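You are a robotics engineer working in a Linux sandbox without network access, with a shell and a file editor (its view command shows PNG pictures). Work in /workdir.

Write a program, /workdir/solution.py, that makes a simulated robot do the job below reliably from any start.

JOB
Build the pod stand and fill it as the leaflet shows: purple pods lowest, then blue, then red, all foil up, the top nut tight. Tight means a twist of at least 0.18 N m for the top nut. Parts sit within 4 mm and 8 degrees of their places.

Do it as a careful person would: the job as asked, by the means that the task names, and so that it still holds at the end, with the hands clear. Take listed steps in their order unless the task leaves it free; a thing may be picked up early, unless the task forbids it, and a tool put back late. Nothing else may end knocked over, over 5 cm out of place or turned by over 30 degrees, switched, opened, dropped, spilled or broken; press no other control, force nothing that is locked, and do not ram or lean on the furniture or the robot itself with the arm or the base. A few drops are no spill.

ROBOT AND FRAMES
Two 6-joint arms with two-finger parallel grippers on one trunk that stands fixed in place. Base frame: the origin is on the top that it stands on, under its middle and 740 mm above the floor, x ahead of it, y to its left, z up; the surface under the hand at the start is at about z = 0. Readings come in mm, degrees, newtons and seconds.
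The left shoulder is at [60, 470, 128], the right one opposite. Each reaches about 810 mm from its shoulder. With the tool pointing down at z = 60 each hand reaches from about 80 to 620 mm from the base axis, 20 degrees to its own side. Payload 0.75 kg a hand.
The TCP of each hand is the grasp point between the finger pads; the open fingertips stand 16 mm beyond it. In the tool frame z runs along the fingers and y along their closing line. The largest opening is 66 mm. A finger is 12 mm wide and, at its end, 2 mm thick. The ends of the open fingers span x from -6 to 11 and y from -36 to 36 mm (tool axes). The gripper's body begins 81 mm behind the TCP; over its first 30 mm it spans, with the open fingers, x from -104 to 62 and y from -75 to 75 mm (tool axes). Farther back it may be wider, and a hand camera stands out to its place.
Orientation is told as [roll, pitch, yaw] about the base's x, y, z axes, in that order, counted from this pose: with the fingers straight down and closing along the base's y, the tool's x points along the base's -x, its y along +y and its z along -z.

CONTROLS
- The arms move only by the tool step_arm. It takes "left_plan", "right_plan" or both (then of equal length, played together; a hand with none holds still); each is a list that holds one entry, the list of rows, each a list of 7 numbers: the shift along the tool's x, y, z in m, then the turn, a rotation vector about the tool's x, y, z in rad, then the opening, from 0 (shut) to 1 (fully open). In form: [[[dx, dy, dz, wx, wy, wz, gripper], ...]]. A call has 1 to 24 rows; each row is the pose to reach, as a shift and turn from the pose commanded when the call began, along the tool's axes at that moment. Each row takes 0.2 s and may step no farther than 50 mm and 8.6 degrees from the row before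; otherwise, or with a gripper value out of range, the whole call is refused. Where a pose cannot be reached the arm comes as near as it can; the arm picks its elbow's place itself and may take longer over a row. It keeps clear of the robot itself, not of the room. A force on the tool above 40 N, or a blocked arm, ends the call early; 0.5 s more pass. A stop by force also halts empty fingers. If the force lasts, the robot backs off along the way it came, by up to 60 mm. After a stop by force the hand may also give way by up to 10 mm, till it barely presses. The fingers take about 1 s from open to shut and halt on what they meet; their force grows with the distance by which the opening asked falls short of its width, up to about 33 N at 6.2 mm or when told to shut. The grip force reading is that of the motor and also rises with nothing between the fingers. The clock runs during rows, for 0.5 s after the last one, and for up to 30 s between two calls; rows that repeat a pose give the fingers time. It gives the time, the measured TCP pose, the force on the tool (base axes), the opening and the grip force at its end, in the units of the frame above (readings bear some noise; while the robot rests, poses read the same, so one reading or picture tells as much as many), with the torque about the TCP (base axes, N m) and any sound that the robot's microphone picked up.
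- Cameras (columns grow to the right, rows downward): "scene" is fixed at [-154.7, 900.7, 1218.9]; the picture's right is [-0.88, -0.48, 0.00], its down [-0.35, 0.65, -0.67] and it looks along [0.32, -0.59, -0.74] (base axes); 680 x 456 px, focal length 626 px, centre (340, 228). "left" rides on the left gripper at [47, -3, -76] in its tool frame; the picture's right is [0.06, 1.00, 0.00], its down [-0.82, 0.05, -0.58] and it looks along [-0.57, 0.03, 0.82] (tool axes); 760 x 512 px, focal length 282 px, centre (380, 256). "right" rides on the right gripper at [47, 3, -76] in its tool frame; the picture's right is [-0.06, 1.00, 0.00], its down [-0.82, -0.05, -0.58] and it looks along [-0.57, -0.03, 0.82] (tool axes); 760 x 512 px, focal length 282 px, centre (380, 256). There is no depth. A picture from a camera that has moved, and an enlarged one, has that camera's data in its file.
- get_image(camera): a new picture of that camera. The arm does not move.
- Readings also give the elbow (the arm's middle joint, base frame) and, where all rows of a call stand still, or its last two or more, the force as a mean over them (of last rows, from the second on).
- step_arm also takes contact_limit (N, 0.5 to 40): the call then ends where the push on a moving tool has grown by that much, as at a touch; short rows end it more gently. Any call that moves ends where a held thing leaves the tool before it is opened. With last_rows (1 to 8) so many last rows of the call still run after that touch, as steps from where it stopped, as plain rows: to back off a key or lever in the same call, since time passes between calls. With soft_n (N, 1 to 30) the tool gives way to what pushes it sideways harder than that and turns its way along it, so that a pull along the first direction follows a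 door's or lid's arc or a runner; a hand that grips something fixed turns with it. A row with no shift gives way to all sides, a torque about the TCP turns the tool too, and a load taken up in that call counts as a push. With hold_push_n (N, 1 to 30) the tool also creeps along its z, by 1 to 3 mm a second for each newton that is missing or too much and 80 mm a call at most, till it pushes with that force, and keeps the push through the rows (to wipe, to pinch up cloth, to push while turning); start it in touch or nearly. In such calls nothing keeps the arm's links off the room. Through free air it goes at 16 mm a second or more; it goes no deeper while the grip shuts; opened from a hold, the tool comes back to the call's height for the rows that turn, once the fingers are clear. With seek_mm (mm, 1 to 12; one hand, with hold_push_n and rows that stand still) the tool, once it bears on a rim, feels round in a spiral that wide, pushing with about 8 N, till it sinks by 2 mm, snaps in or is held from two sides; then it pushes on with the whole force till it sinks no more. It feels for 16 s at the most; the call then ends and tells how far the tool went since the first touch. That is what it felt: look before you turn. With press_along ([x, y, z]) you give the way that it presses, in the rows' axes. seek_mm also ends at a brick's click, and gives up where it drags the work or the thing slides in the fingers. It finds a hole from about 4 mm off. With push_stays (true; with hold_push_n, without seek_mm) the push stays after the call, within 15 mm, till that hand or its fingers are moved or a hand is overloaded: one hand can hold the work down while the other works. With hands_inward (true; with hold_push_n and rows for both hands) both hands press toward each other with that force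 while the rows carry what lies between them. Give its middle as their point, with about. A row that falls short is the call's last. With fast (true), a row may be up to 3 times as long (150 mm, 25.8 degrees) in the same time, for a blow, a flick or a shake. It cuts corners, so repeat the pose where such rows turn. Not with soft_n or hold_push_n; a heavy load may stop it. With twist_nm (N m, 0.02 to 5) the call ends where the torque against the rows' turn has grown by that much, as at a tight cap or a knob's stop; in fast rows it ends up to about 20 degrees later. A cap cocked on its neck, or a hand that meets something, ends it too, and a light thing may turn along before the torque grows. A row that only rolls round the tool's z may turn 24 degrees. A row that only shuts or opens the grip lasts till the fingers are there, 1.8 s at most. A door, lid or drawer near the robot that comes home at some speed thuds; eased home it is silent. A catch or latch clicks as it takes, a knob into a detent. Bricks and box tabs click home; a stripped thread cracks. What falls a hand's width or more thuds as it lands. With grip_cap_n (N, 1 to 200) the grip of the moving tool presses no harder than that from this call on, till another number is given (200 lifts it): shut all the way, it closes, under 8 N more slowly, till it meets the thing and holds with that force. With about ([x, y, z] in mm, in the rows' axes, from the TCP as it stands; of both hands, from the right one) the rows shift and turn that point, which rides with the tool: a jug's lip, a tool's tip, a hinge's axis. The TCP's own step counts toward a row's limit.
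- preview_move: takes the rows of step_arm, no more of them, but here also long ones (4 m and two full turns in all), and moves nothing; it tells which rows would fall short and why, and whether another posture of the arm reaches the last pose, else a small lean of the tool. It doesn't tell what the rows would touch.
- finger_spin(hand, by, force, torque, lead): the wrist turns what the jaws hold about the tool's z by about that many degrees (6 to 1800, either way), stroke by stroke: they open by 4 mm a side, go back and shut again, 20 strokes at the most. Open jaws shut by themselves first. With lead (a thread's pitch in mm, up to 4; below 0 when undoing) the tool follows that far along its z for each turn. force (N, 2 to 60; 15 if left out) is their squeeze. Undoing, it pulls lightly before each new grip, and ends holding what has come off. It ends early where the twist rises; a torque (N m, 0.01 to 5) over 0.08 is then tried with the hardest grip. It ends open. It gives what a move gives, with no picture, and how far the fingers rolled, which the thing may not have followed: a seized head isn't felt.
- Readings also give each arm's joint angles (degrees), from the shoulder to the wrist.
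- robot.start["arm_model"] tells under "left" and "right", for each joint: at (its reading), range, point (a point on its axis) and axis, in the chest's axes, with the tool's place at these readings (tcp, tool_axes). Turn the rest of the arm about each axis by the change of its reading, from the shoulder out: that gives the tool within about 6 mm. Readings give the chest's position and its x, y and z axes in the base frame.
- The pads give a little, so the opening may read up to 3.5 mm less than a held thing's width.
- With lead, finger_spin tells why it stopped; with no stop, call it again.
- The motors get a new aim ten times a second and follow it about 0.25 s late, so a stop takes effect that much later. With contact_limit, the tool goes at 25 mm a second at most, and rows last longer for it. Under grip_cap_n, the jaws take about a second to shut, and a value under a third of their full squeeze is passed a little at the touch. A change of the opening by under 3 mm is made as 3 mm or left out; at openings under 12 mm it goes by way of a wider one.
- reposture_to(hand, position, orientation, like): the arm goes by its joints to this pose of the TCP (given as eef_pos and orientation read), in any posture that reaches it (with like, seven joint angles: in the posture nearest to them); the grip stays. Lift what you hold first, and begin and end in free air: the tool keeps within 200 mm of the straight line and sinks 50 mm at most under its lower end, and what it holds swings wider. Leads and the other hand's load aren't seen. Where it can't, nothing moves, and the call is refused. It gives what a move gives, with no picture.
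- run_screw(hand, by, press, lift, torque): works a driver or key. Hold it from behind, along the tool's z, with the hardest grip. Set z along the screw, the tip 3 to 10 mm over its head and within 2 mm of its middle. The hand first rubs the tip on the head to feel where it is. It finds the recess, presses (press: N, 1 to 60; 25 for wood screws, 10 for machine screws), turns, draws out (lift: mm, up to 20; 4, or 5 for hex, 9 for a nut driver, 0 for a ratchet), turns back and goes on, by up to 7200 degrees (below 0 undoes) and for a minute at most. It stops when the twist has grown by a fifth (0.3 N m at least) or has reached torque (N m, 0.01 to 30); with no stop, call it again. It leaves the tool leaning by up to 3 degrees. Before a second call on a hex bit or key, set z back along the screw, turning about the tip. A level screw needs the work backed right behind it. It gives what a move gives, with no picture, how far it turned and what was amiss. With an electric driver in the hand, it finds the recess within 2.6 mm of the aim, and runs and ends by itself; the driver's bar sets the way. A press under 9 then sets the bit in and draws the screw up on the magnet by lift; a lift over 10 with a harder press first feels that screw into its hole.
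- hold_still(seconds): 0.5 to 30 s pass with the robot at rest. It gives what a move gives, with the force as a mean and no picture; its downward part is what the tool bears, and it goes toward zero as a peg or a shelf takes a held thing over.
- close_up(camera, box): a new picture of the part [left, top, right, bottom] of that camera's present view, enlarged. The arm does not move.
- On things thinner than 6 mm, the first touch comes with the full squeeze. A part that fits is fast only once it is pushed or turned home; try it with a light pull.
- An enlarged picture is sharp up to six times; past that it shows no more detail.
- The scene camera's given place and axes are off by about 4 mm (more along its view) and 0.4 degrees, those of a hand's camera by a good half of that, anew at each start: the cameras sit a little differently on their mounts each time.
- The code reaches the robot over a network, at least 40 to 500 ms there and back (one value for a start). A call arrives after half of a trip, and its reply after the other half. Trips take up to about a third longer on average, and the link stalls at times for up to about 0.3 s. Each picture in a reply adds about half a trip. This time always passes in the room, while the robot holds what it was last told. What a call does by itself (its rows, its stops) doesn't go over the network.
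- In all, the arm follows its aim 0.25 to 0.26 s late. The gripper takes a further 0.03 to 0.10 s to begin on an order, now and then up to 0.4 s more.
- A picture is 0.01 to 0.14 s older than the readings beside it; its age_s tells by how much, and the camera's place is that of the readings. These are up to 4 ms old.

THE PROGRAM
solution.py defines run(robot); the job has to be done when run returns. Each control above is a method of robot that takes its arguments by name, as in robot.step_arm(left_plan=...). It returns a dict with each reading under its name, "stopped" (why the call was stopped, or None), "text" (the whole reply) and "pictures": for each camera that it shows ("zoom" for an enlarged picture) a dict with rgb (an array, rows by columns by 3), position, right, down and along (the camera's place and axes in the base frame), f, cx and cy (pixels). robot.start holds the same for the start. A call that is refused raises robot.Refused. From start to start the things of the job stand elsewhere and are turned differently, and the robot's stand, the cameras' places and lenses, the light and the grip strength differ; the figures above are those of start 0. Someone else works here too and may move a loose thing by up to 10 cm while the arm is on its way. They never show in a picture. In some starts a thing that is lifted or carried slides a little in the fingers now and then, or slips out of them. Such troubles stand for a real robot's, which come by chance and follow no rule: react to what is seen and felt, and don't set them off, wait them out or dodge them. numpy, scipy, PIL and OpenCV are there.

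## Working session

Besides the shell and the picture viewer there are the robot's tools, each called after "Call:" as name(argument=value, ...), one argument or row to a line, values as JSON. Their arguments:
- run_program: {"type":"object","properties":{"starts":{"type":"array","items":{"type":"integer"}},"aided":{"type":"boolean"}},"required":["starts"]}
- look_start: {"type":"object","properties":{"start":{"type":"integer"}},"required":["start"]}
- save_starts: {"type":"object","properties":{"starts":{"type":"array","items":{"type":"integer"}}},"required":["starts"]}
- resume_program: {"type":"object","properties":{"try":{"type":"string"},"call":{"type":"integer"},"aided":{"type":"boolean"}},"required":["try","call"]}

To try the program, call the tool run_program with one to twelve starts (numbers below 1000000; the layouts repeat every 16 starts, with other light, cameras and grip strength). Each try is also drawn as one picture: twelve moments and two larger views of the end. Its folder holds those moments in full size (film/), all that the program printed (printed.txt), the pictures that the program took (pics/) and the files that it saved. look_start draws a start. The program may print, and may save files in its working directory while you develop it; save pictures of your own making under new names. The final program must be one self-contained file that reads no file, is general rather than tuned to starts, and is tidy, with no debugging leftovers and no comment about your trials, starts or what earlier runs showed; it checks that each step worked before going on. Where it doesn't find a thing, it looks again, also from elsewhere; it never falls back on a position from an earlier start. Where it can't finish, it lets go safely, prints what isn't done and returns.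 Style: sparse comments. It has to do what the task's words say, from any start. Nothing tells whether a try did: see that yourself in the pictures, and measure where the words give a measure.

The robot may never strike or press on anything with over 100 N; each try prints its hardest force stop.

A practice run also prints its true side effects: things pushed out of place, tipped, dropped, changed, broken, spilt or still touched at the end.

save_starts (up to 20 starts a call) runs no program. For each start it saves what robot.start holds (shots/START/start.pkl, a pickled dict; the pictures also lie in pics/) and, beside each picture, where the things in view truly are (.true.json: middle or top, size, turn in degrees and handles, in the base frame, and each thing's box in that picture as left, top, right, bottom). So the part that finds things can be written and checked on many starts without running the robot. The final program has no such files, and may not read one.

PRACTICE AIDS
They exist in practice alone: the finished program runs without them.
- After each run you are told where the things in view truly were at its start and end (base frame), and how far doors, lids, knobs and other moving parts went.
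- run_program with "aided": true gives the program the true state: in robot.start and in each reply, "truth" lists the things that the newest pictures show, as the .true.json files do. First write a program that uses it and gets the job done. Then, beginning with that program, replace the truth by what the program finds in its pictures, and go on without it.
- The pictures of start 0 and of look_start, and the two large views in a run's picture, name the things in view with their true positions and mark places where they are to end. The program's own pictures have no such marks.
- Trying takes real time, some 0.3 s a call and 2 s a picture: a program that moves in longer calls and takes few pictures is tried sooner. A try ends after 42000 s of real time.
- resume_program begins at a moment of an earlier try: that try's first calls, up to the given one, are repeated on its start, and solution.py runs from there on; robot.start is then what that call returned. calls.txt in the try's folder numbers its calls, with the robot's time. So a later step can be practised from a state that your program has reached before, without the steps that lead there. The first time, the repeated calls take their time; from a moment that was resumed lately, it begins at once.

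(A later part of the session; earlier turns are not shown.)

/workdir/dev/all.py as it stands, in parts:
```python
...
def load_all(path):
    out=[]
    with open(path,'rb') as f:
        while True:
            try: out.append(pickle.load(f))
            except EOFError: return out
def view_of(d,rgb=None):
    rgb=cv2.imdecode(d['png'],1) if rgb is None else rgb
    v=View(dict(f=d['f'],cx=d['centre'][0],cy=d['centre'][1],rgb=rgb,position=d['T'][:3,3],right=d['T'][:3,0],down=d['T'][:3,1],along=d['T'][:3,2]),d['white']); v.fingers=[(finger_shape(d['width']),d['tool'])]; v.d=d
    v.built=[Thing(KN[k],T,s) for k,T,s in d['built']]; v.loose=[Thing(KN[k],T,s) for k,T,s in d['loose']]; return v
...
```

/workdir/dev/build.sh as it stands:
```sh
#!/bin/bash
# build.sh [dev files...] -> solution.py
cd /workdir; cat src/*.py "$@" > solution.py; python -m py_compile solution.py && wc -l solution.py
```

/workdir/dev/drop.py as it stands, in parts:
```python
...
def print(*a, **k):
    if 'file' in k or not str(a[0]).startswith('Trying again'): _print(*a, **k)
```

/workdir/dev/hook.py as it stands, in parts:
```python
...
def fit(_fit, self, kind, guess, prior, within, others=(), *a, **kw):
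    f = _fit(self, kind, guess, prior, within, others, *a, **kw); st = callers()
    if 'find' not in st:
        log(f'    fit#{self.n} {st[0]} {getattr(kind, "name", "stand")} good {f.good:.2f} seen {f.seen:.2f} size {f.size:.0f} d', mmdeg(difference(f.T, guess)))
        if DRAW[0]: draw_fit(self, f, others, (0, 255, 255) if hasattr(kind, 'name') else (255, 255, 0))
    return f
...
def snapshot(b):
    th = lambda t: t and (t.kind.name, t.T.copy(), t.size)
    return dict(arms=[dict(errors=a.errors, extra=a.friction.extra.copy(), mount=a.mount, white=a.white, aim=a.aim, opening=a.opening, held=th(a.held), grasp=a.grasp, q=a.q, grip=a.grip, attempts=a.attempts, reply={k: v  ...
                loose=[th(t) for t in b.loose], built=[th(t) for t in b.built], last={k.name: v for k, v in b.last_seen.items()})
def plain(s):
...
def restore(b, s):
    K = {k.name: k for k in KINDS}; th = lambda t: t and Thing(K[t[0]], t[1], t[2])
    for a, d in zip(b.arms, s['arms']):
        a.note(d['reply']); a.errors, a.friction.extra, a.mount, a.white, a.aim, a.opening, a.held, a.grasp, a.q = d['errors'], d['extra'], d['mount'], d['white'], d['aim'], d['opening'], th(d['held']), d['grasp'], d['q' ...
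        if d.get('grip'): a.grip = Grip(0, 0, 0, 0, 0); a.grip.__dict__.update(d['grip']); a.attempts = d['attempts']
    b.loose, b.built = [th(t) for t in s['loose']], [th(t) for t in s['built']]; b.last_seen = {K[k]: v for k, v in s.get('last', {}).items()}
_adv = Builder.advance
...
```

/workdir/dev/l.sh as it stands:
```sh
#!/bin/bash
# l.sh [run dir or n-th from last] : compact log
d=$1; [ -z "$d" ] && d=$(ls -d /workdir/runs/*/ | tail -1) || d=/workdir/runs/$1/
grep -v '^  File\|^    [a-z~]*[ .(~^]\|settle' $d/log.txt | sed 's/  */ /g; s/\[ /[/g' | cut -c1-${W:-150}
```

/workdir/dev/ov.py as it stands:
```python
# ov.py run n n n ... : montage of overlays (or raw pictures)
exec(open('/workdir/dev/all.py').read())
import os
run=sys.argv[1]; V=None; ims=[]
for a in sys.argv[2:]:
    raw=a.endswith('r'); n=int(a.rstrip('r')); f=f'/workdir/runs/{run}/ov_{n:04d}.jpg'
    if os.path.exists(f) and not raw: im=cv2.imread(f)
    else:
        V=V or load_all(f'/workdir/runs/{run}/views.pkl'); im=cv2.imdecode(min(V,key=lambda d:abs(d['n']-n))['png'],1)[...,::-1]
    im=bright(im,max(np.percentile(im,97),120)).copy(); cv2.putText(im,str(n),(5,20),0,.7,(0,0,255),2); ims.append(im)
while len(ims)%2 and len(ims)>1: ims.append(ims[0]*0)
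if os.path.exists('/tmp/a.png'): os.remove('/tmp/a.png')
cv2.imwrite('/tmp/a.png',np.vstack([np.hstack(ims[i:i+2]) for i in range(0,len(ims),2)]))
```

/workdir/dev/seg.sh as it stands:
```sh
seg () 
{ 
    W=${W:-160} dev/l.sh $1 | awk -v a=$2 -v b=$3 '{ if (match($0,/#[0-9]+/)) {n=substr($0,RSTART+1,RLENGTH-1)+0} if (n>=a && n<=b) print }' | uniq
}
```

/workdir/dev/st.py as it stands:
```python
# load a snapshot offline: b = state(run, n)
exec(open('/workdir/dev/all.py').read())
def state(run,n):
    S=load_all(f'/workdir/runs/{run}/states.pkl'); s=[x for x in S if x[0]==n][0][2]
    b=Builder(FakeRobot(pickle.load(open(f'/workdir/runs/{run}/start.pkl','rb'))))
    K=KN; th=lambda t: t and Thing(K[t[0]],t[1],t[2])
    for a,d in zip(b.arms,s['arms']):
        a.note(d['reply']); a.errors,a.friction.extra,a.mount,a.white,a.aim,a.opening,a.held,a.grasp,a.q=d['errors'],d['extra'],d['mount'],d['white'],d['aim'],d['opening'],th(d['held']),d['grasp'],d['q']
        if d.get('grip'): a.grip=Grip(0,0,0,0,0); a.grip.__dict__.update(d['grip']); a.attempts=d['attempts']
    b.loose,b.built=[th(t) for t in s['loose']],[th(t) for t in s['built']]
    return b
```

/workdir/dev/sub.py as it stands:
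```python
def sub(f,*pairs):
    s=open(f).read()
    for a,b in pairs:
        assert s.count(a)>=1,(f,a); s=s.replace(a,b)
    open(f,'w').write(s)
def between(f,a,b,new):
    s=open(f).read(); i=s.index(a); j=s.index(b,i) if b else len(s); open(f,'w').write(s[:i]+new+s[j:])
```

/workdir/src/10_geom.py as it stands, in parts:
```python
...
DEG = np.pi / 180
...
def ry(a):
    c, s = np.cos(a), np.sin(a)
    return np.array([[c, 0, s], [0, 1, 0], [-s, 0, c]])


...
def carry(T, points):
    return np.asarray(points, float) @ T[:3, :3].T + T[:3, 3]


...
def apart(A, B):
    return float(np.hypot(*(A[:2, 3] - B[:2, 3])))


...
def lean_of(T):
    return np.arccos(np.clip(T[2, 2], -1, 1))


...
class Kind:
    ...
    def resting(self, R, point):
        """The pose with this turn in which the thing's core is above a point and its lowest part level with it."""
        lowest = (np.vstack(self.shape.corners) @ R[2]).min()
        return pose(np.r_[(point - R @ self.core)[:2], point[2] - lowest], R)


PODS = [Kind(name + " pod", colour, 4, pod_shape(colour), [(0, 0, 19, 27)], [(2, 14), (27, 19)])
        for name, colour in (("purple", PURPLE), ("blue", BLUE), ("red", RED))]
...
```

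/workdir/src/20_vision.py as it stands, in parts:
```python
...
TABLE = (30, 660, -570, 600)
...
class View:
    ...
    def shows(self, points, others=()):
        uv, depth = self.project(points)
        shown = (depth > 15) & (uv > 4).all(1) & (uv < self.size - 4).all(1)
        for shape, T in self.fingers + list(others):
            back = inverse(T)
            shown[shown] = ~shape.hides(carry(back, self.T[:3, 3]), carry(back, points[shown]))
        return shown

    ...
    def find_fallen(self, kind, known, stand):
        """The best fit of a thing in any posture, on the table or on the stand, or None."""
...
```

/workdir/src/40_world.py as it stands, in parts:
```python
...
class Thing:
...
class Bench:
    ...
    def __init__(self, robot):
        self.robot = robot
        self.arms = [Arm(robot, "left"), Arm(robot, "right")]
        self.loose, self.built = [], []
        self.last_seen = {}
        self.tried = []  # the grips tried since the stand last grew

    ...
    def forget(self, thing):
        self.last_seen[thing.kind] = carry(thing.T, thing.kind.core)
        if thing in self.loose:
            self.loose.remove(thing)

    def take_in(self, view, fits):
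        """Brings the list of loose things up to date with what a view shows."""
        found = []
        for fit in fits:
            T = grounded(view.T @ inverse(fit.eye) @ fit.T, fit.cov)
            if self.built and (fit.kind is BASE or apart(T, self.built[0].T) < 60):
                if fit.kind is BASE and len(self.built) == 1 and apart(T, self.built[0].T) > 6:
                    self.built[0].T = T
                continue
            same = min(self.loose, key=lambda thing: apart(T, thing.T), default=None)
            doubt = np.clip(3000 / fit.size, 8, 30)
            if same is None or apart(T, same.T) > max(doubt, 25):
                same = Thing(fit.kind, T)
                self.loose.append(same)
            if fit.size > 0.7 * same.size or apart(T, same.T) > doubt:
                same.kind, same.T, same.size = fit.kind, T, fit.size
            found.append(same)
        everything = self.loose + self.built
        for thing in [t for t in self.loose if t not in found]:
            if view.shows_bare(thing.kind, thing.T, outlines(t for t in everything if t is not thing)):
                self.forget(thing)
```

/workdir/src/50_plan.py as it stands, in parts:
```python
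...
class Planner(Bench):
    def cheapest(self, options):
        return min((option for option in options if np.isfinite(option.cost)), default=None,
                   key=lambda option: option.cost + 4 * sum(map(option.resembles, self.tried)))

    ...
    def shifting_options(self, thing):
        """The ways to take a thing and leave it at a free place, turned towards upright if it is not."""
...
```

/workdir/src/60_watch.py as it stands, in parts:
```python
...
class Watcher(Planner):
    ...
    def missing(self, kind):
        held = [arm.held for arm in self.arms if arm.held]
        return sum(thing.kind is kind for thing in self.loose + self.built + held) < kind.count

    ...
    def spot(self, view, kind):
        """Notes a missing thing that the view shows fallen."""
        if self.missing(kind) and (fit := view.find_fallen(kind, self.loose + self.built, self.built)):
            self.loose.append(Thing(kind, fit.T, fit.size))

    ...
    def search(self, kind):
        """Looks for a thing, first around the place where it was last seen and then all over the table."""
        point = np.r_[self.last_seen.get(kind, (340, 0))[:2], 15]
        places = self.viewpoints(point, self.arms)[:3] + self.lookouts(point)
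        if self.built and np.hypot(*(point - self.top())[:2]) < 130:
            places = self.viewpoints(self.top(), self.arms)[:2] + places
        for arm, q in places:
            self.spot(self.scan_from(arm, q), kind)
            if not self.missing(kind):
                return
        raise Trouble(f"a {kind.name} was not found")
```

Call:
run_program(
  starts=[12,6,4,14],
)

```text
start 12: the program ran to its end; ended at 769 s after 339 calls; force stops 0; side effects: none; picture: runs/036_start12/film.png
truly, at the start (base frame, mm): pod tier middle [234.0, 207.0, 7.0], turned -9.0 degrees; ristretto coffee pod middle [490.0, -13.0, 14.0], turned -31.0 degrees; ristretto coffee pod middle [385.0, -447.0, 14.0], turned -97.0 degrees; ristretto coffee pod middle [509.0, -130.0, 14.0], turned 30.0 degrees; ristretto coffee pod middle [355.0, -252.0, 14.0], turned -174.0 degrees; post middle [489.0, -203.0, 37.0], turned 22.0 degrees; pod tier middle [244.0, 436.0, 7.0], turned -149.0 degrees; lungo coffee pod middle [150.0, -321.0, 14.0], turned -11.0 degrees; lungo coffee pod middle [399.0, -320.0, 14.0], turned 41.0 degrees; lungo coffee pod middle [344.0, -171.0, 14.0], turned -47.0 degrees; lungo coffee pod middle [516.0, -406.0, 14.0], turned 117.0 degrees; post middle [418.0, 180.0, 37.0], turned 8.0 degrees; pod tier middle [543.0, 211.0, 7.0], turned -66.0 degrees; decaf coffee pod middle [525.0, 56.0, 14.0], turned 131.0 degrees; decaf coffee pod middle [267.0, -357.0, 14.0], turned -159.0 degrees; decaf coffee pod middle [162.0, -246.0, 14.0], turned -15.0 degrees
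truly, at the end (base frame, mm): pod tier middle [345.0, 20.0, 23.0], turned 0.0 degrees; ristretto coffee pod middle [357.0, 59.0, 61.0], turned -84.0 degrees; ristretto coffee pod middle [344.0, -29.0, 34.0], turned -82.0 degrees; ristretto coffee pod middle [346.0, 67.0, 34.0], turned 61.0 degrees; ristretto coffee pod middle [297.0, 19.0, 34.0], turned 89.0 degrees; post middle [489.0, -203.0, 37.0], turned 22.0 degrees; pod tier middle [244.0, 436.0, 7.0], turned -149.0 degrees; lungo coffee pod middle [150.0, -321.0, 14.0], turned -11.0 degrees; lungo coffee pod middle [399.0, -320.0, 14.0], turned 41.0 degrees; lungo coffee pod middle [344.0, -171.0, 14.0], turned -47.0 degrees; lungo coffee pod middle [516.0, -406.0, 14.0], turned 117.0 degrees; post middle [418.0, 180.0, 37.0], turned 8.0 degrees; pod tier middle [542.0, 211.0, 7.0], turned -66.0 degrees; decaf coffee pod middle [525.0, 56.0, 14.0], turned 131.0 degrees; decaf coffee pod middle [267.0, -357.0, 14.0], turned -159.0 degrees; decaf coffee pod middle [162.0, -246.0, 14.0], turned -15.0 degrees
Stopped: the work does not get on. Not done: place a purple pod, place a post, place a tier, place a blue pod, place a blue pod, place a blue pod, place a blue pod, place a post, place a tier, place a red pod, place a red pod, place a red pod, place a red pod, place a top post, place a lid, place a nut, tighten the nut.

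start 6: the program ran to its end; ended at 2798 s after 1395 calls; force stops 0; side effects: none; picture: runs/036_start6/film.png
truly, at the start (base frame, mm): pod tier middle [362.0, 221.0, 7.0], turned -11.0 degrees; ristretto coffee pod middle [340.0, -343.0, 14.0], turned -1.0 degrees; ristretto coffee pod middle [220.0, -86.0, 14.0], turned 32.0 degrees; ristretto coffee pod middle [472.0, -281.0, 14.0], turned -149.0 degrees; ristretto coffee pod middle [352.0, -158.0, 14.0], turned -125.0 degrees; post middle [510.0, 24.0, 37.0], turned 100.0 degrees; pod tier middle [294.0, 412.0, 7.0], turned 87.0 degrees; lungo coffee pod middle [276.0, -177.0, 14.0], turned -139.0 degrees; lungo coffee pod middle [345.0, -487.0, 14.0], turned -170.0 degrees; lungo coffee pod middle [280.0, -334.0, 14.0], turned -175.0 degrees; lungo coffee pod middle [477.0, -378.0, 14.0], turned -159.0 degrees; post middle [525.0, -151.0, 37.0], turned 21.0 degrees; pod tier middle [562.0, 190.0, 7.0], turned 87.0 degrees; decaf coffee pod middle [456.0, -34.0, 14.0], turned -2.0 degrees; decaf coffee pod middle [94.0, -265.0, 14.0], turned 154.0 degrees; decaf coffee pod middle [400.0, -356.0, 14.0], turned 104.0 degrees
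truly, at the end (base frame, mm): pod tier middle [345.0, 20.0, 81.0], turned -92.0 degrees; ristretto coffee pod middle [298.0, 20.0, 34.0], turned 145.0 degrees; ristretto coffee pod middle [394.0, 19.0, 34.0], turned 7.0 degrees; ristretto coffee pod middle [345.0, 67.0, 34.0], turned -6.0 degrees; post middle [345.0, 20.0, 125.0], turned 180.0 degrees; pod tier middle [345.0, 20.0, 139.0], turned -1.0 degrees; lungo coffee pod middle [297.0, 22.0, 92.0], turned -97.0 degrees; lungo coffee pod middle [347.0, 67.0, 92.0], turned 64.0 degrees; post middle [345.0, 20.0, 67.0], turned 0.0 degrees; pod tier middle [345.0, 20.0, 23.0], turned 90.0 degrees; decaf coffee pod middle [347.0, 68.0, 149.0], turned -174.0 degrees; decaf coffee pod middle [298.0, 21.0, 149.0], turned 52.0 degrees; threaded post middle [345.0, 20.0, 183.0], turned 177.0 degrees; stand roof middle [345.0, 20.0, 198.0], turned -95.0 degrees; top nut middle [345.0, 20.0, 220.0], turned 11.0 degrees; pod stand leaflet middle [664.0, -270.0, 133.0], turned -90.0 degrees
The stand is built and filled, and its nut is tight.

start 4: the program ran to its end; ended at 2451 s after 1196 calls; force stops 0; side effects: none; picture: runs/036_start4/film.png
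truly, at the start (base frame, mm): pod tier middle [175.0, 202.0, 7.0], turned -167.0 degrees; ristretto coffee pod middle [473.0, -475.0, 14.0], turned -139.0 degrees; ristretto coffee pod middle [176.0, -125.0, 14.0], turned 153.0 degrees; ristretto coffee pod middle [396.0, -478.0, 14.0], turned -154.0 degrees; ristretto coffee pod middle [352.0, -148.0, 14.0], turned -177.0 degrees; post middle [420.0, -87.0, 37.0], turned 160.0 degrees; pod tier middle [248.0, 484.0, 7.0], turned 79.0 degrees; lungo coffee pod middle [460.0, -171.0, 14.0], turned 177.0 degrees; lungo coffee pod middle [410.0, -245.0, 14.0], turned 135.0 degrees; lungo coffee pod middle [223.0, 22.0, 14.0], turned -115.0 degrees; lungo coffee pod middle [259.0, -250.0, 14.0], turned 173.0 degrees; post middle [506.0, 61.0, 37.0], turned 3.0 degrees; pod tier middle [457.0, 205.0, 7.0], turned -74.0 degrees; decaf coffee pod middle [290.0, -453.0, 14.0], turned 78.0 degrees; decaf coffee pod middle [488.0, -359.0, 14.0], turned -3.0 degrees; decaf coffee pod middle [282.0, -111.0, 14.0], turned 158.0 degrees
truly, at the end (base frame, mm): 
Stopped: the work does not get on. Not done: place a lid, place a nut, tighten the nut.

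start 14: the program ran to its end; ended at 2008 s after 837 calls; force stops 0; side effects: none; picture: runs/036_start14/film.png
truly, at the start (base frame, mm): pod tier middle [126.0, 259.0, 7.0], turned 174.0 degrees; ristretto coffee pod middle [370.0, -121.0, 14.0], turned -121.0 degrees; ristretto coffee pod middle [520.0, -212.0, 14.0], turned 14.0 degrees; ristretto coffee pod middle [328.0, -364.0, 14.0], turned -166.0 degrees; ristretto coffee pod middle [143.0, -347.0, 14.0], turned -177.0 degrees; post middle [614.0, 303.0, 37.0], turned -12.0 degrees; pod tier middle [323.0, 379.0, 7.0], turned 23.0 degrees; lungo coffee pod middle [243.0, -335.0, 14.0], turned 107.0 degrees; lungo coffee pod middle [448.0, -109.0, 14.0], turned 176.0 degrees; lungo coffee pod middle [426.0, -480.0, 14.0], turned -84.0 degrees; lungo coffee pod middle [260.0, -231.0, 14.0], turned 2.0 degrees; post middle [417.0, 162.0, 37.0], turned -95.0 degrees; pod tier middle [545.0, 153.0, 7.0], turned 137.0 degrees; decaf coffee pod middle [219.0, -116.0, 14.0], turned 16.0 degrees; decaf coffee pod middle [454.0, -289.0, 14.0], turned 51.0 degrees; decaf coffee pod middle [233.0, 103.0, 14.0], turned 14.0 degrees
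truly, at the end (base frame, mm): pod tier middle [345.0, 19.0, 81.0], turned -179.0 degrees; ristretto coffee pod middle [345.0, 68.0, 34.0], turned -106.0 degrees; ristretto coffee pod middle [297.0, 20.0, 34.0], turned -89.0 degrees; ristretto coffee pod middle [345.0, -29.0, 34.0], turned -166.0 degrees; ristretto coffee pod middle [393.0, 20.0, 34.0], turned -56.0 degrees; post middle [345.0, 20.0, 67.0], turned -90.0 degrees; pod tier middle [499.0, 118.0, 7.0], turned -139.0 degrees; lungo coffee pod middle [393.0, 20.0, 92.0], turned 76.0 degrees; lungo coffee pod middle [346.0, -28.0, 92.0], turned 53.0 degrees; lungo coffee pod middle [345.0, 67.0, 92.0], turned 21.0 degrees; lungo coffee pod middle [298.0, 19.0, 92.0], turned 29.0 degrees; post middle [345.0, 20.0, 125.0], turned -90.0 degrees; pod tier middle [345.0, 20.0, 23.0], turned -180.0 degrees; decaf coffee pod middle [219.0, -116.0, 14.0], turned 16.0 degrees; decaf coffee pod middle [454.0, -289.0, 14.0], turned 51.0 degrees; decaf coffee pod middle [233.0, 103.0, 14.0], turned 14.0 degrees
Stopped: the tier cannot be reached. Not done: place a tier, place a red pod, place a red pod, place a red pod, place a red pod, place a top post, place a lid, place a nut, tighten the nut.
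```

```bash
cd /workdir && . dev/seg.sh; echo 12; seg 036_start12 150 260 | grep "DROP\|TROUBLE\|>#\|fallen\|take False" | grep -v inspect | head -30; echo; echo 4; seg 036_start4 900 1100 | grep "DROP\|TROUBLE\|>#\|fallen\|take False" | grep -v inspect | head -30;  echo; echo 14; seg 036_start14 700 840 | grep "DROP\|TROUBLE\|>#\|fallen\|take False" | grep -v inspect | head -20
```

```text
12
 >#169 take purple pod [391.4 -447.6 0. ] lean 0 right tilt 19 heading -45 cost 0.9
DROP #177 purple pod at [401.8 -445.7 45.9]
TROUBLE #177 drop
 >#179 forget purple pod [394.6 -446.3 55.2] lean 0['free', 'recover', 'build']
 fallen#181 purple pod None
 >#181 search purple pod
 >#183 take purple pod [393.7 -447.6 0. ] lean 0 right tilt 19 heading 45 cost 0.9
 >#204 shift purple pod [446.7 106.2 25.3] lean 180
 >#204 take purple pod [446.7 106.2 25.3] lean 180 right tilt 42 heading 90 cost 0.8
 >#212 put_down purple pod
 >#221 shift purple pod [164.8 -120. 22.3] lean 96
 >#221 take purple pod [164.8 -120. 22.3] lean 96 right tilt -42 heading -1 cost 2.0
 #225 take False w 66.0 q [50.7 25.7 92.9 32.2 90.6 41.9]
 >#225 shift purple pod [159.5 -118.1 16.8] lean 83
 >#225 take purple pod [159.5 -118.1 16.8] lean 83 right tilt -42 heading 4 cost 1.3
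 >#234 put_down purple pod
 >#245 take purple pod [150.9 135.9 0. ] lean 0 left tilt 19 heading -30 cost 0.8
DROP #257 purple pod at [363.7 21.3 106. ]
TROUBLE #257 drop
 >#259 forget purple pod [397.8 21.2 94.8] lean 0['free', 'recover', 'build']

4
 >#902 take red pod [485.7 -331. 0. ] lean 0 right tilt 33 heading -30 cost 3.4
 >#928 shift red pod [527.6 239.3 14.2] lean 82
 >#928 take red pod [527.6 239.3 14.2] lean 82 left tilt -35 heading -105 cost 2.8
 >#937 put_down red pod
 >#946 take red pod [541.1 239.4 0. ] lean 0 left tilt 26 heading -30 cost 0.4
DROP #958 red pod at [461.9 134.9 192.6]
TROUBLE #958 drop
 >#960 forget red pod [425.4 115.7 205.1] lean 0['free', 'recover', 'build']
 >#962 forget nut [584.3 -16.4 0. ] lean 0['take_in', 'scan', 'scan_from']
 fallen#962 red pod None
 >#962 search red pod
 fallen#964 red pod None
 fallen#966 red pod None
 fallen#969 red pod (array([394.7, 170.7, 15.3]), 79, np.float64(0.81), np.float64(1.0))
 >#969 shift red pod [394.7 170.7 15.3] lean 79
 >#969 take red pod [394.7 170.7 15.3] lean 79 left tilt 35 heading -90 cost 21.2
 >#977 put_down red pod
 >#986 shift red pod [418.9 328. 14.8] lean 83
 >#986 take red pod [418.9 328. 14.8] lean 83 left tilt -35 heading -22 cost 2.3
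 >#994 put_down red pod
 >#1005 take red pod [540.6 240.2 0. ] lean 0 left tilt 26 heading 15 cost 0.7
 >#1028 take top post [214.2 91.6 0. ] lean 0 left tilt 19 heading -75 cost 0.7
 >#1055 take lid [549. 400.8 0. ] lean 0 left tilt 19 heading -15 cost 0.3
DROP #1064 lid at [433.1 110.2 290.2]
TROUBLE #1064 drop
 >#1066 forget lid [391.5 89.7 309.8] lean 0['free', 'recover', 'build']
 >#1072 take lid [570. 153.2 0. ] lean 0 left tilt 26 heading -36 cost 0.2
 >#1076 forget lid [564.8 152.5 0. ] lean 0['take', 'fetch', 'advance']
 #1076 take False w 66.0 q [-28.8 32. 74. -9.9 52.4 6.1]
 >#1076 search lid

14
DROP #701 post at [500.7 266.4 140.8]
TROUBLE #701 drop
 >#703 forget post [496.9 269.2 130.3] lean 179['free', 'recover', 'build']
 fallen#706 post None
 >#706 search post
 fallen#709 post (array([489.9, 267.2, 73.5]), 180, np.float64(0.96), np.float64(1.0))
 >#709 shift post [489.9 267.2 73.5] lean 180
 >#709 take post [489.9 267.2 73.5] lean 180 left tilt 42 heading 45 cost 2.0
 >#717 put_down post
 >#726 shift post [443. 329.9 18.5] lean 96
 >#726 take post [443. 329.9 18.5] lean 96 left tilt -42 heading 90 cost 2.6
 >#734 put_down post
 >#744 take post [496.8 269.3 0. ] lean 0 left tilt 26 heading -60 cost 0.8
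 >#771 shift tier [507.2 107.2 12. ] lean 180
TROUBLE #771 the tier cannot be reached
 >#782 shift tier [507.2 107.2 12. ] lean 180
TROUBLE #782 the tier cannot be reached
 >#792 shift tier [507.2 107.2 12. ] lean 180
TROUBLE #792 the tier cannot be reached
 >#798 shift tier [507.2 107.2 12. ] lean 180
```

```bash
cd /workdir && . dev/seg.sh; echo 12; seg 036_start12 259 275 | grep -v "set_fin" | head -40; echo; echo 4; seg 036_start4 1066 1095 | grep -v "set_fin" | head -30;  echo; echo 14; grep -n "DROP.*tier" runs/036_start14/log.txt; grep "tier.*lean 1[78]" runs/036_start14/log.txt | head -2;  grep "fallen.*tier" runs/036_start14/log.txt | head
```

```text
12
 >#259 forget purple pod [397.8 21.2 94.8] lean 0['free', 'recover', 'build']
 >#259 inspect 
 fit#262 sight_stand stand good 0.73 seen 0.93 size 2213 d [-0.4 -1.2 0.7 0.8 -0.4 0.2]
 fit#262 judge tier good 0.71 seen 0.65 size 1086 d [-0.2 -0.1 0.6 -0.6 0.5 -0. ]
 fit#262 judge purple pod good 0.67 seen 0.71 size 155 d [0.5 -0.1 -1. -1.3 1.5 -0. ]
 fit#262 judge purple pod good 0.66 seen 0.71 size 155 d [0.4 -0.3 -0.8 -1.4 1.5 -0. ]
 fit#262 judge purple pod good 0.97 seen 0.72 size 225 d [-0.1 -0.9 0.5 -0.9 0.1 -0. ]
 fit#262 judge purple pod good 1.00 seen 0.76 size 250 d [-1.4 -1.3 2.6 -1.6 0.8 0. ]
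 #262 inspect built 5
== #262 t 536.2 cpu 133 built 5 loose 16 
 >#262 take purple pod [383.7 103.6 0. ] lean 0 left tilt 19 heading -90 cost 1.1
 >#265 forget purple pod [383.7 103.6 0. ] lean 0['take_in', 'scan', 'scan_from']
 #265 take False w 66.0 q [-40.5 18.1 92.1 -20.1 59.2 59.1]
== #265 t 547.2 cpu 135 built 5 loose 15 
 >#265 search purple pod
== #268 t 556.3 cpu 136 built 5 loose 16 
 >#268 take purple pod [383.8 104.4 0. ] lean 0 right tilt 26 heading 45 cost 1.5
 fit#270 sight purple pod good 0.08 seen 0.62 size 194 d [0.8 -4.8 -0. 0. 0. 0. ]
 >#270 forget purple pod [383.8 104.4 0. ] lean 0['take', 'fetch', 'advance']
 #270 take False w 66.0 q [63.6 44.4 50. -8.4 61.1 19.3]
== #270 t 560.2 cpu 138 built 5 loose 15 
 >#270 search purple pod
== #272 t 563.7 cpu 139 built 5 loose 16 
 >#272 take purple pod [383.8 104.5 0. ] lean 0 left tilt 19 heading -135 cost 1.6
 >#275 forget purple pod [383.8 104.5 0. ] lean 0['take_in', 'scan', 'scan_from']
 #275 take False w 66.0 q [-38.2 29.1 73.9 -22.3 80.4 102.5]
== #275 t 574.5 cpu 141 built 5 loose 15 
 >#275 search purple pod

4
 >#1066 forget lid [391.5 89.7 309.8] lean 0['free', 'recover', 'build']
 >#1066 inspect 
 fit#1068 sight_stand stand good 0.64 seen 0.93 size 1613 d [0.2 1. -0.1 0.2 -0.5 -0.8]
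 fit#1068 judge tier good 0.54 seen 0.40 size 609 d [-0. -0.1 0.2 -0.7 0.6 -0.2]
 fit#1068 judge tier good 0.54 seen 0.40 size 608 d [-0. -0. 0.2 -0.7 0.6 -0.2]
 fit#1068 judge red pod good 1.00 seen 0.70 size 184 d [-0.5 0.1 0. -0.1 0.8 -0. ]
 fit#1068 judge red pod good 0.97 seen 0.61 size 119 d [0.8 -0.4 -0.4 -0.5 0.5 -0. ]
 fit#1068 judge red pod good 1.00 seen 0.70 size 196 d [-0.4 1.3 3.4 -0.2 -0.1 -0. ]
 fit#1068 judge red pod good 0.97 seen 0.71 size 175 d [-1.2 1.3 0.6 1.1 0.3 -0. ]
 fit#1068 judge top post good 0.92 seen 1.00 size 309 d [-0.6 -0.4 1.2 -0.3 0.4 -0. ]
 fit#1070 sight_stand stand good 0.67 seen 1.00 size 1860 d [-0.6 -0.5 0.4 -0.5 -0.1 0.2]
 fit#1070 judge tier good 0.67 seen 0.48 size 789 d [0.1 0.1 0.5 -0.1 0.3 -0.1]
 #1070 inspect built 19
== #1070 t 2223.7 cpu 562 built 19 loose 2 
 fit#1072 sight_stand stand good 0.66 seen 0.93 size 1627 d [0.7 0.5 0.1 0.2 -0.4 -0.2]
 >#1072 take lid [570. 153.2 0. ] lean 0 left tilt 26 heading -36 cost 0.2
 fit#1076 sight lid good 0.16 seen 0.81 size 781 d [-0.7 0.7 1.2 0.3 -0. -0. ]
 >#1076 forget lid [564.8 152.5 0. ] lean 0['take', 'fetch', 'advance']
 #1076 take False w 66.0 q [-28.8 32. 74. -9.9 52.4 6.1]
== #1076 t 2235.8 cpu 565 built 19 loose 1 
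 >#1076 search lid
== #1079 t 2239.3 cpu 566 built 19 loose 2 
 fit#1082 sight_stand stand good 0.66 seen 0.93 size 1605 d [-0.2 -0.1 -0.2 0.1 -0.4 -0. ]
 >#1082 take lid [565.1 152.1 0. ] lean 0 left tilt 26 heading -76 cost 0.6
 fit#1085 sight lid good 0.15 seen 0.84 size 789 d [-0. 0.6 0.3 0.1 -0.1 -0. ]
 >#1085 forget lid [564.7 151.8 0. ] lean 0['take', 'fetch', 'advance']
 #1085 take False w 66.0 q [-21.8 39.7 60.9 -28.9 69.6 58.4]
== #1085 t 2250.2 cpu 568 built 19 loose 1 
 >#1085 search lid
== #1087 t 2253.9 cpu 569 built 19 loose 2 

14
14:DROP #61 tier at [554.4 137.  121.3]
338:DROP #372 tier at [358.6  19.4 169.2]
 >#771 shift tier [507.2 107.2  12. ] lean 180
 >#782 shift tier [507.2 107.2  12. ] lean 180
    fallen#377 tier (array([507.2, 107.2,  12. ]), 180, np.float64(0.82), np.float64(0.84))
```

```bash
cd /workdir && python dev/ov.py 036_start12 262r 268r && cp /tmp/a.png /tmp/b.png && python dev/ov.py 036_start4 1076 1079r && python -c "
import cv2,numpy as np
cv2.imwrite('/tmp/a.png',np.vstack([cv2.imread('/tmp/b.png'),cv2.imread('/tmp/a.png')]))"; . dev/seg.sh; seg 036_start14 366 378 | grep -v "set_fin" | head -30
```

```text
 fit#367 sight tier good 0.79 seen 0.75 size 2540 d [0.3 -0.1 0.2 -0.1 -0.1 -0. ]
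 #371 take True w 32.0 q [-20.4 -12.3 135.4 3.6 47.9 6.1]
== #371 t 817.5 cpu 170 built 7 loose 13 tier held
DROP #372 tier at [358.6 19.4 169.2]
TROUBLE #372 drop
 >#374 forget tier [349.3 13.2 159.5] lean 0['free', 'recover', 'build']
 >#374 inspect 
 fallen#377 tier (array([507.2, 107.2, 12. ]), 180, np.float64(0.82), np.float64(0.84))
 fit#377 sight_stand stand good 0.77 seen 0.87 size 2034 d [-0.9 -1.6 0.5 0. 0.2 0.8]
 fit#377 judge tier good 0.66 seen 0.41 size 677 d [-0.3 0. 0.4 1. -0.9 -0.1]
 fit#377 judge purple pod good 0.93 seen 0.54 size 118 d [0.1 0.9 -0.7 -0.5 0.2 0. ]
 fit#377 judge purple pod good 1.00 seen 0.65 size 188 d [-1.1 -1.9 3.2 -0.5 -0.1 0. ]
 fit#377 judge purple pod good 0.97 seen 0.71 size 161 d [0.2 0.4 -0.9 0.2 -0.1 0. ]
 fit#377 judge purple pod good 0.97 seen 0.72 size 213 d [0.7 -0.4 0.9 0.1 -1.1 0. ]
 fit#377 judge post good 0.84 seen 1.00 size 440 d [-0.3 -0.9 3.1 0.6 -0.7 0.3]
 fit#377 judge post good 0.85 seen 1.00 size 441 d [-0.4 -1. 3.3 0.6 -0.8 0.2]
```

View /tmp/a.png

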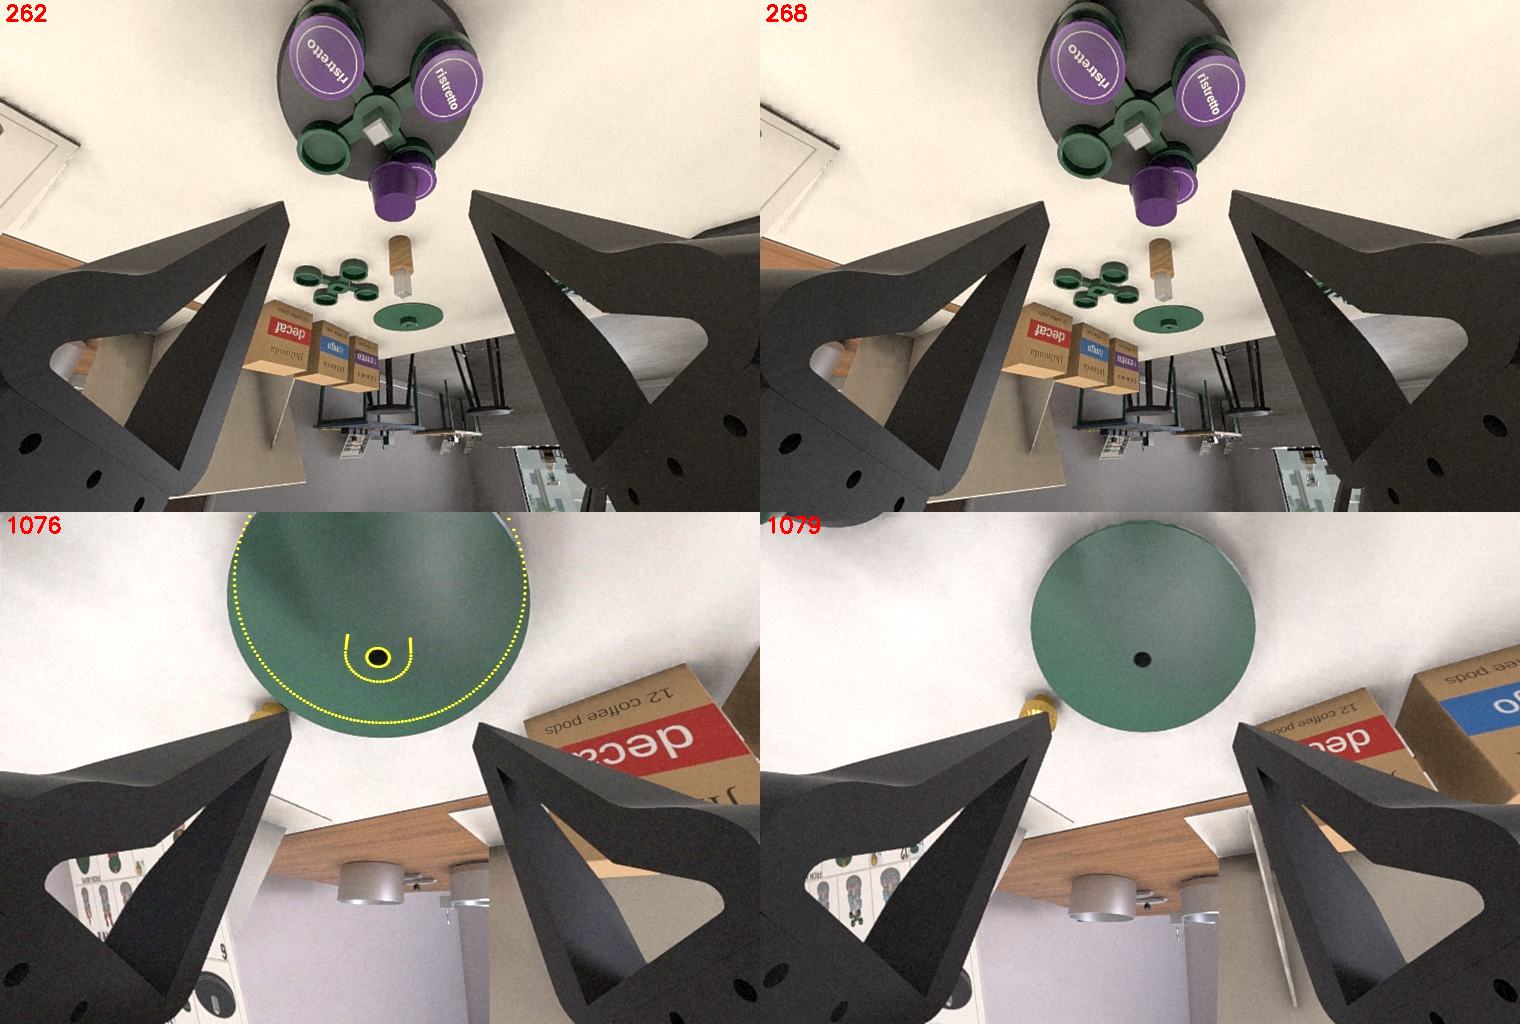

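```bash
cd /workdir && for d in runs/02[4-9]_* runs/03*; do [ -f $d/log.txt ] || continue; n=$(grep -c "take True" $d/log.txt); a=$(grep "TROUBLE" $d/log.txt | grep -i "left the tool\|not in the hand\|does not stay" | wc -l); k=$(grep -B0 -A6 "TROUBLE.*\(left the tool\|not in the hand\|does not stay\)" $d/log.txt | grep -o "forget [a-z]* [a-z]*" | tr '\n' ','); s=$(grep "sight_held" $d/log.txt | sed 's/.*d \[//; s/\]//' | awk '{m=sqrt($1*$1+$2*$2+$3*$3); r=sqrt($4*$4+$5*$5); if (m>4||r>7) c++} END {print c+0}'); echo "$(basename $d) takes $n lost $a slides $s $k"; done
```

```text
024_start0 takes 20 lost 0 slides 0 
025_start0 takes 0 lost 0 slides 0 
026_start0 takes 0 lost 0 slides 0 
027_start0 takes 0 lost 0 slides 0 
028_start0 takes 0 lost 0 slides 0 
029_start0 takes 0 lost 0 slides 0 
030_start1 takes 20 lost 0 slides 0 
030_start2 takes 20 lost 0 slides 0 
030_start3 takes 20 lost 1 slides 1 
030_start4 takes 20 lost 0 slides 0 
031_start10 takes 20 lost 0 slides 1 
031_start5 takes 20 lost 0 slides 0 
031_start6 takes 20 lost 0 slides 0 
031_start7 takes 20 lost 0 slides 0 
031_start8 takes 20 lost 0 slides 0 
031_start9 takes 20 lost 0 slides 1 
032_start11 takes 19 lost 1 slides 2 
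032_start12 takes 20 lost 0 slides 1 
032_start13 takes 20 lost 0 slides 2 
032_start14 takes 21 lost 0 slides 5 
032_start15 takes 20 lost 0 slides 2 
032_start16 takes 23 lost 2 slides 2 forget nut ,forget nut ,
033_start12 takes 19 lost 0 slides 1 
033_start3 takes 42 lost 0 slides 2 
034_start12 takes 14 lost 0 slides 2 
034_start6 takes 34 lost 1 slides 1 forget post ,
034_start9 takes 27 lost 0 slides 0 
035_start12 takes 29 lost 0 slides 1 
035_start4 takes 11 lost 0 slides 0 
035_start6 takes 2 lost 0 slides 0 
035_start9 takes 24 lost 0 slides 3 
036_start12 takes 9 lost 0 slides 0 
036_start14 takes 30 lost 0 slides 1 
036_start4 takes 46 lost 1 slides 6 
036_start6 takes 45 lost 4 slides 11 forget purple pod,forget tier ,forget red pod,forget top post,
```

```bash
cd /workdir && python - <<'E'
exec(open('dev/sub.py').read())
sub('src/40_world.py',
('''        self.loose, self.built = [], []
        self.last_seen = {}
''','''        self.loose, self.built = [], []
        self.gone = []  # things as they were last thought to be
'''),
('''        self.last_seen[thing.kind] = carry(thing.T, thing.kind.core)
''','''        self.gone.append(thing)
'''),
('''            same = min(self.loose, key=lambda thing: apart(T, thing.T), default=None)
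''','''            if sum(thing.kind is fit.kind and apart(T, thing.T) < 10 for thing in self.gone) > 1:
                continue  # something else only looks like this from here
            same = min(self.loose, key=lambda thing: apart(T, thing.T), default=None)
'''))
sub('src/60_watch.py',
('''        point = np.r_[self.last_seen.get(kind, (340, 0))[:2], 15]
''','''        x, y = next((thing.T[:2, 3] for thing in reversed(self.gone) if thing.kind is kind), np.reshape(TABLE, (2, 2)).mean(1))
        point = np.array([x, y, 15])
'''))
sub('dev/hook.py', (''', last={k.name: v for k, v in b.last_seen.items()})''', ''', gone=[th(t) for t in b.gone])'''),
 ('''; b.last_seen = {K[k]: v for k, v in s.get('last', {}).items()}''', '''; b.gone = [th(t) for t in s.get('gone', [])]'''))
E
cat > /tmp/t.py <<'E'
exec(open('/workdir/dev/st.py').read())
V=load_all('/workdir/runs/036_start12/views.pkl')
for d in V:
    if d['n'] in (262,270,275):
        v=view_of(d); t=time.time(); f=v.find_fallen(PODS[0],[t for t in v.loose if t.kind is not PODS[0]]+v.built,v.built)
        print(d['n'],f and (f.T[:3,3],lean_of(f.T)/DEG,f.good,f.seen),time.time()-t)
b=state('036_start12',265); t=Thing(PODS[0],PODS[0].resting(ry(np.pi),np.array([360,61,47.]))); b.loose.append(t)
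o=b.cheapest(b.shifting_options(t)); print(o and (o.cost,o.arm.side,o.heading/DEG,o.tilt/DEG))
E
python /tmp/t.py; grep -n "last_seen" src/* dev/*.py | head
```

```text
262 (array([361.73,  62.26,  72.96]), np.float64(179.18639075501565), np.float64(0.9327027610657707), np.float64(0.8445533416515961)) 3.4823527336120605
270 (array([375.91,  66.64,  23.98]), np.float64(0.43450498385160224), np.float64(0.8793874931909195), np.float64(0.7839330130638102)) 4.611825704574585
275 (array([359.85,  62.47,  74.64]), np.float64(178.5501204741932), np.float64(0.811419121157649), np.float64(0.9550409393239877)) 4.58868145942688
(np.float64(1.6320749543328184), 'right', np.float64(135.0), np.float64(56.0))
```

```bash
cd /workdir && python - <<'E'
exec(open('dev/sub.py').read())
sub('src/40_world.py',
('''            if sum(thing.kind is fit.kind and apart(T, thing.T) < 10 for thing in self.gone) > 1:
                continue  # something else only looks like this from here
''','''            if self.refuted(fit):
                continue
'''),
('''    def take_in(self, view, fits):''','''    def refuted(self, fit):
        """Whether closer looks have twice failed to find the thing that a fit shows."""
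        return sum(thing.kind is fit.kind and np.abs(thing.T - fit.T)[:3, 3].max() < 9 for thing in self.gone) > 1

    def take_in(self, view, fits):'''))
sub('src/60_watch.py',
('''        if self.missing(kind) and (fit := view.find_fallen(kind, self.loose + self.built, self.built)):
''','''        fit = self.missing(kind) and view.find_fallen(kind, self.loose + self.built, self.built)
        if fit and not self.refuted(fit):
'''))
E
dev/build.sh dev/hook.py
```

```text
2050 solution.py
```

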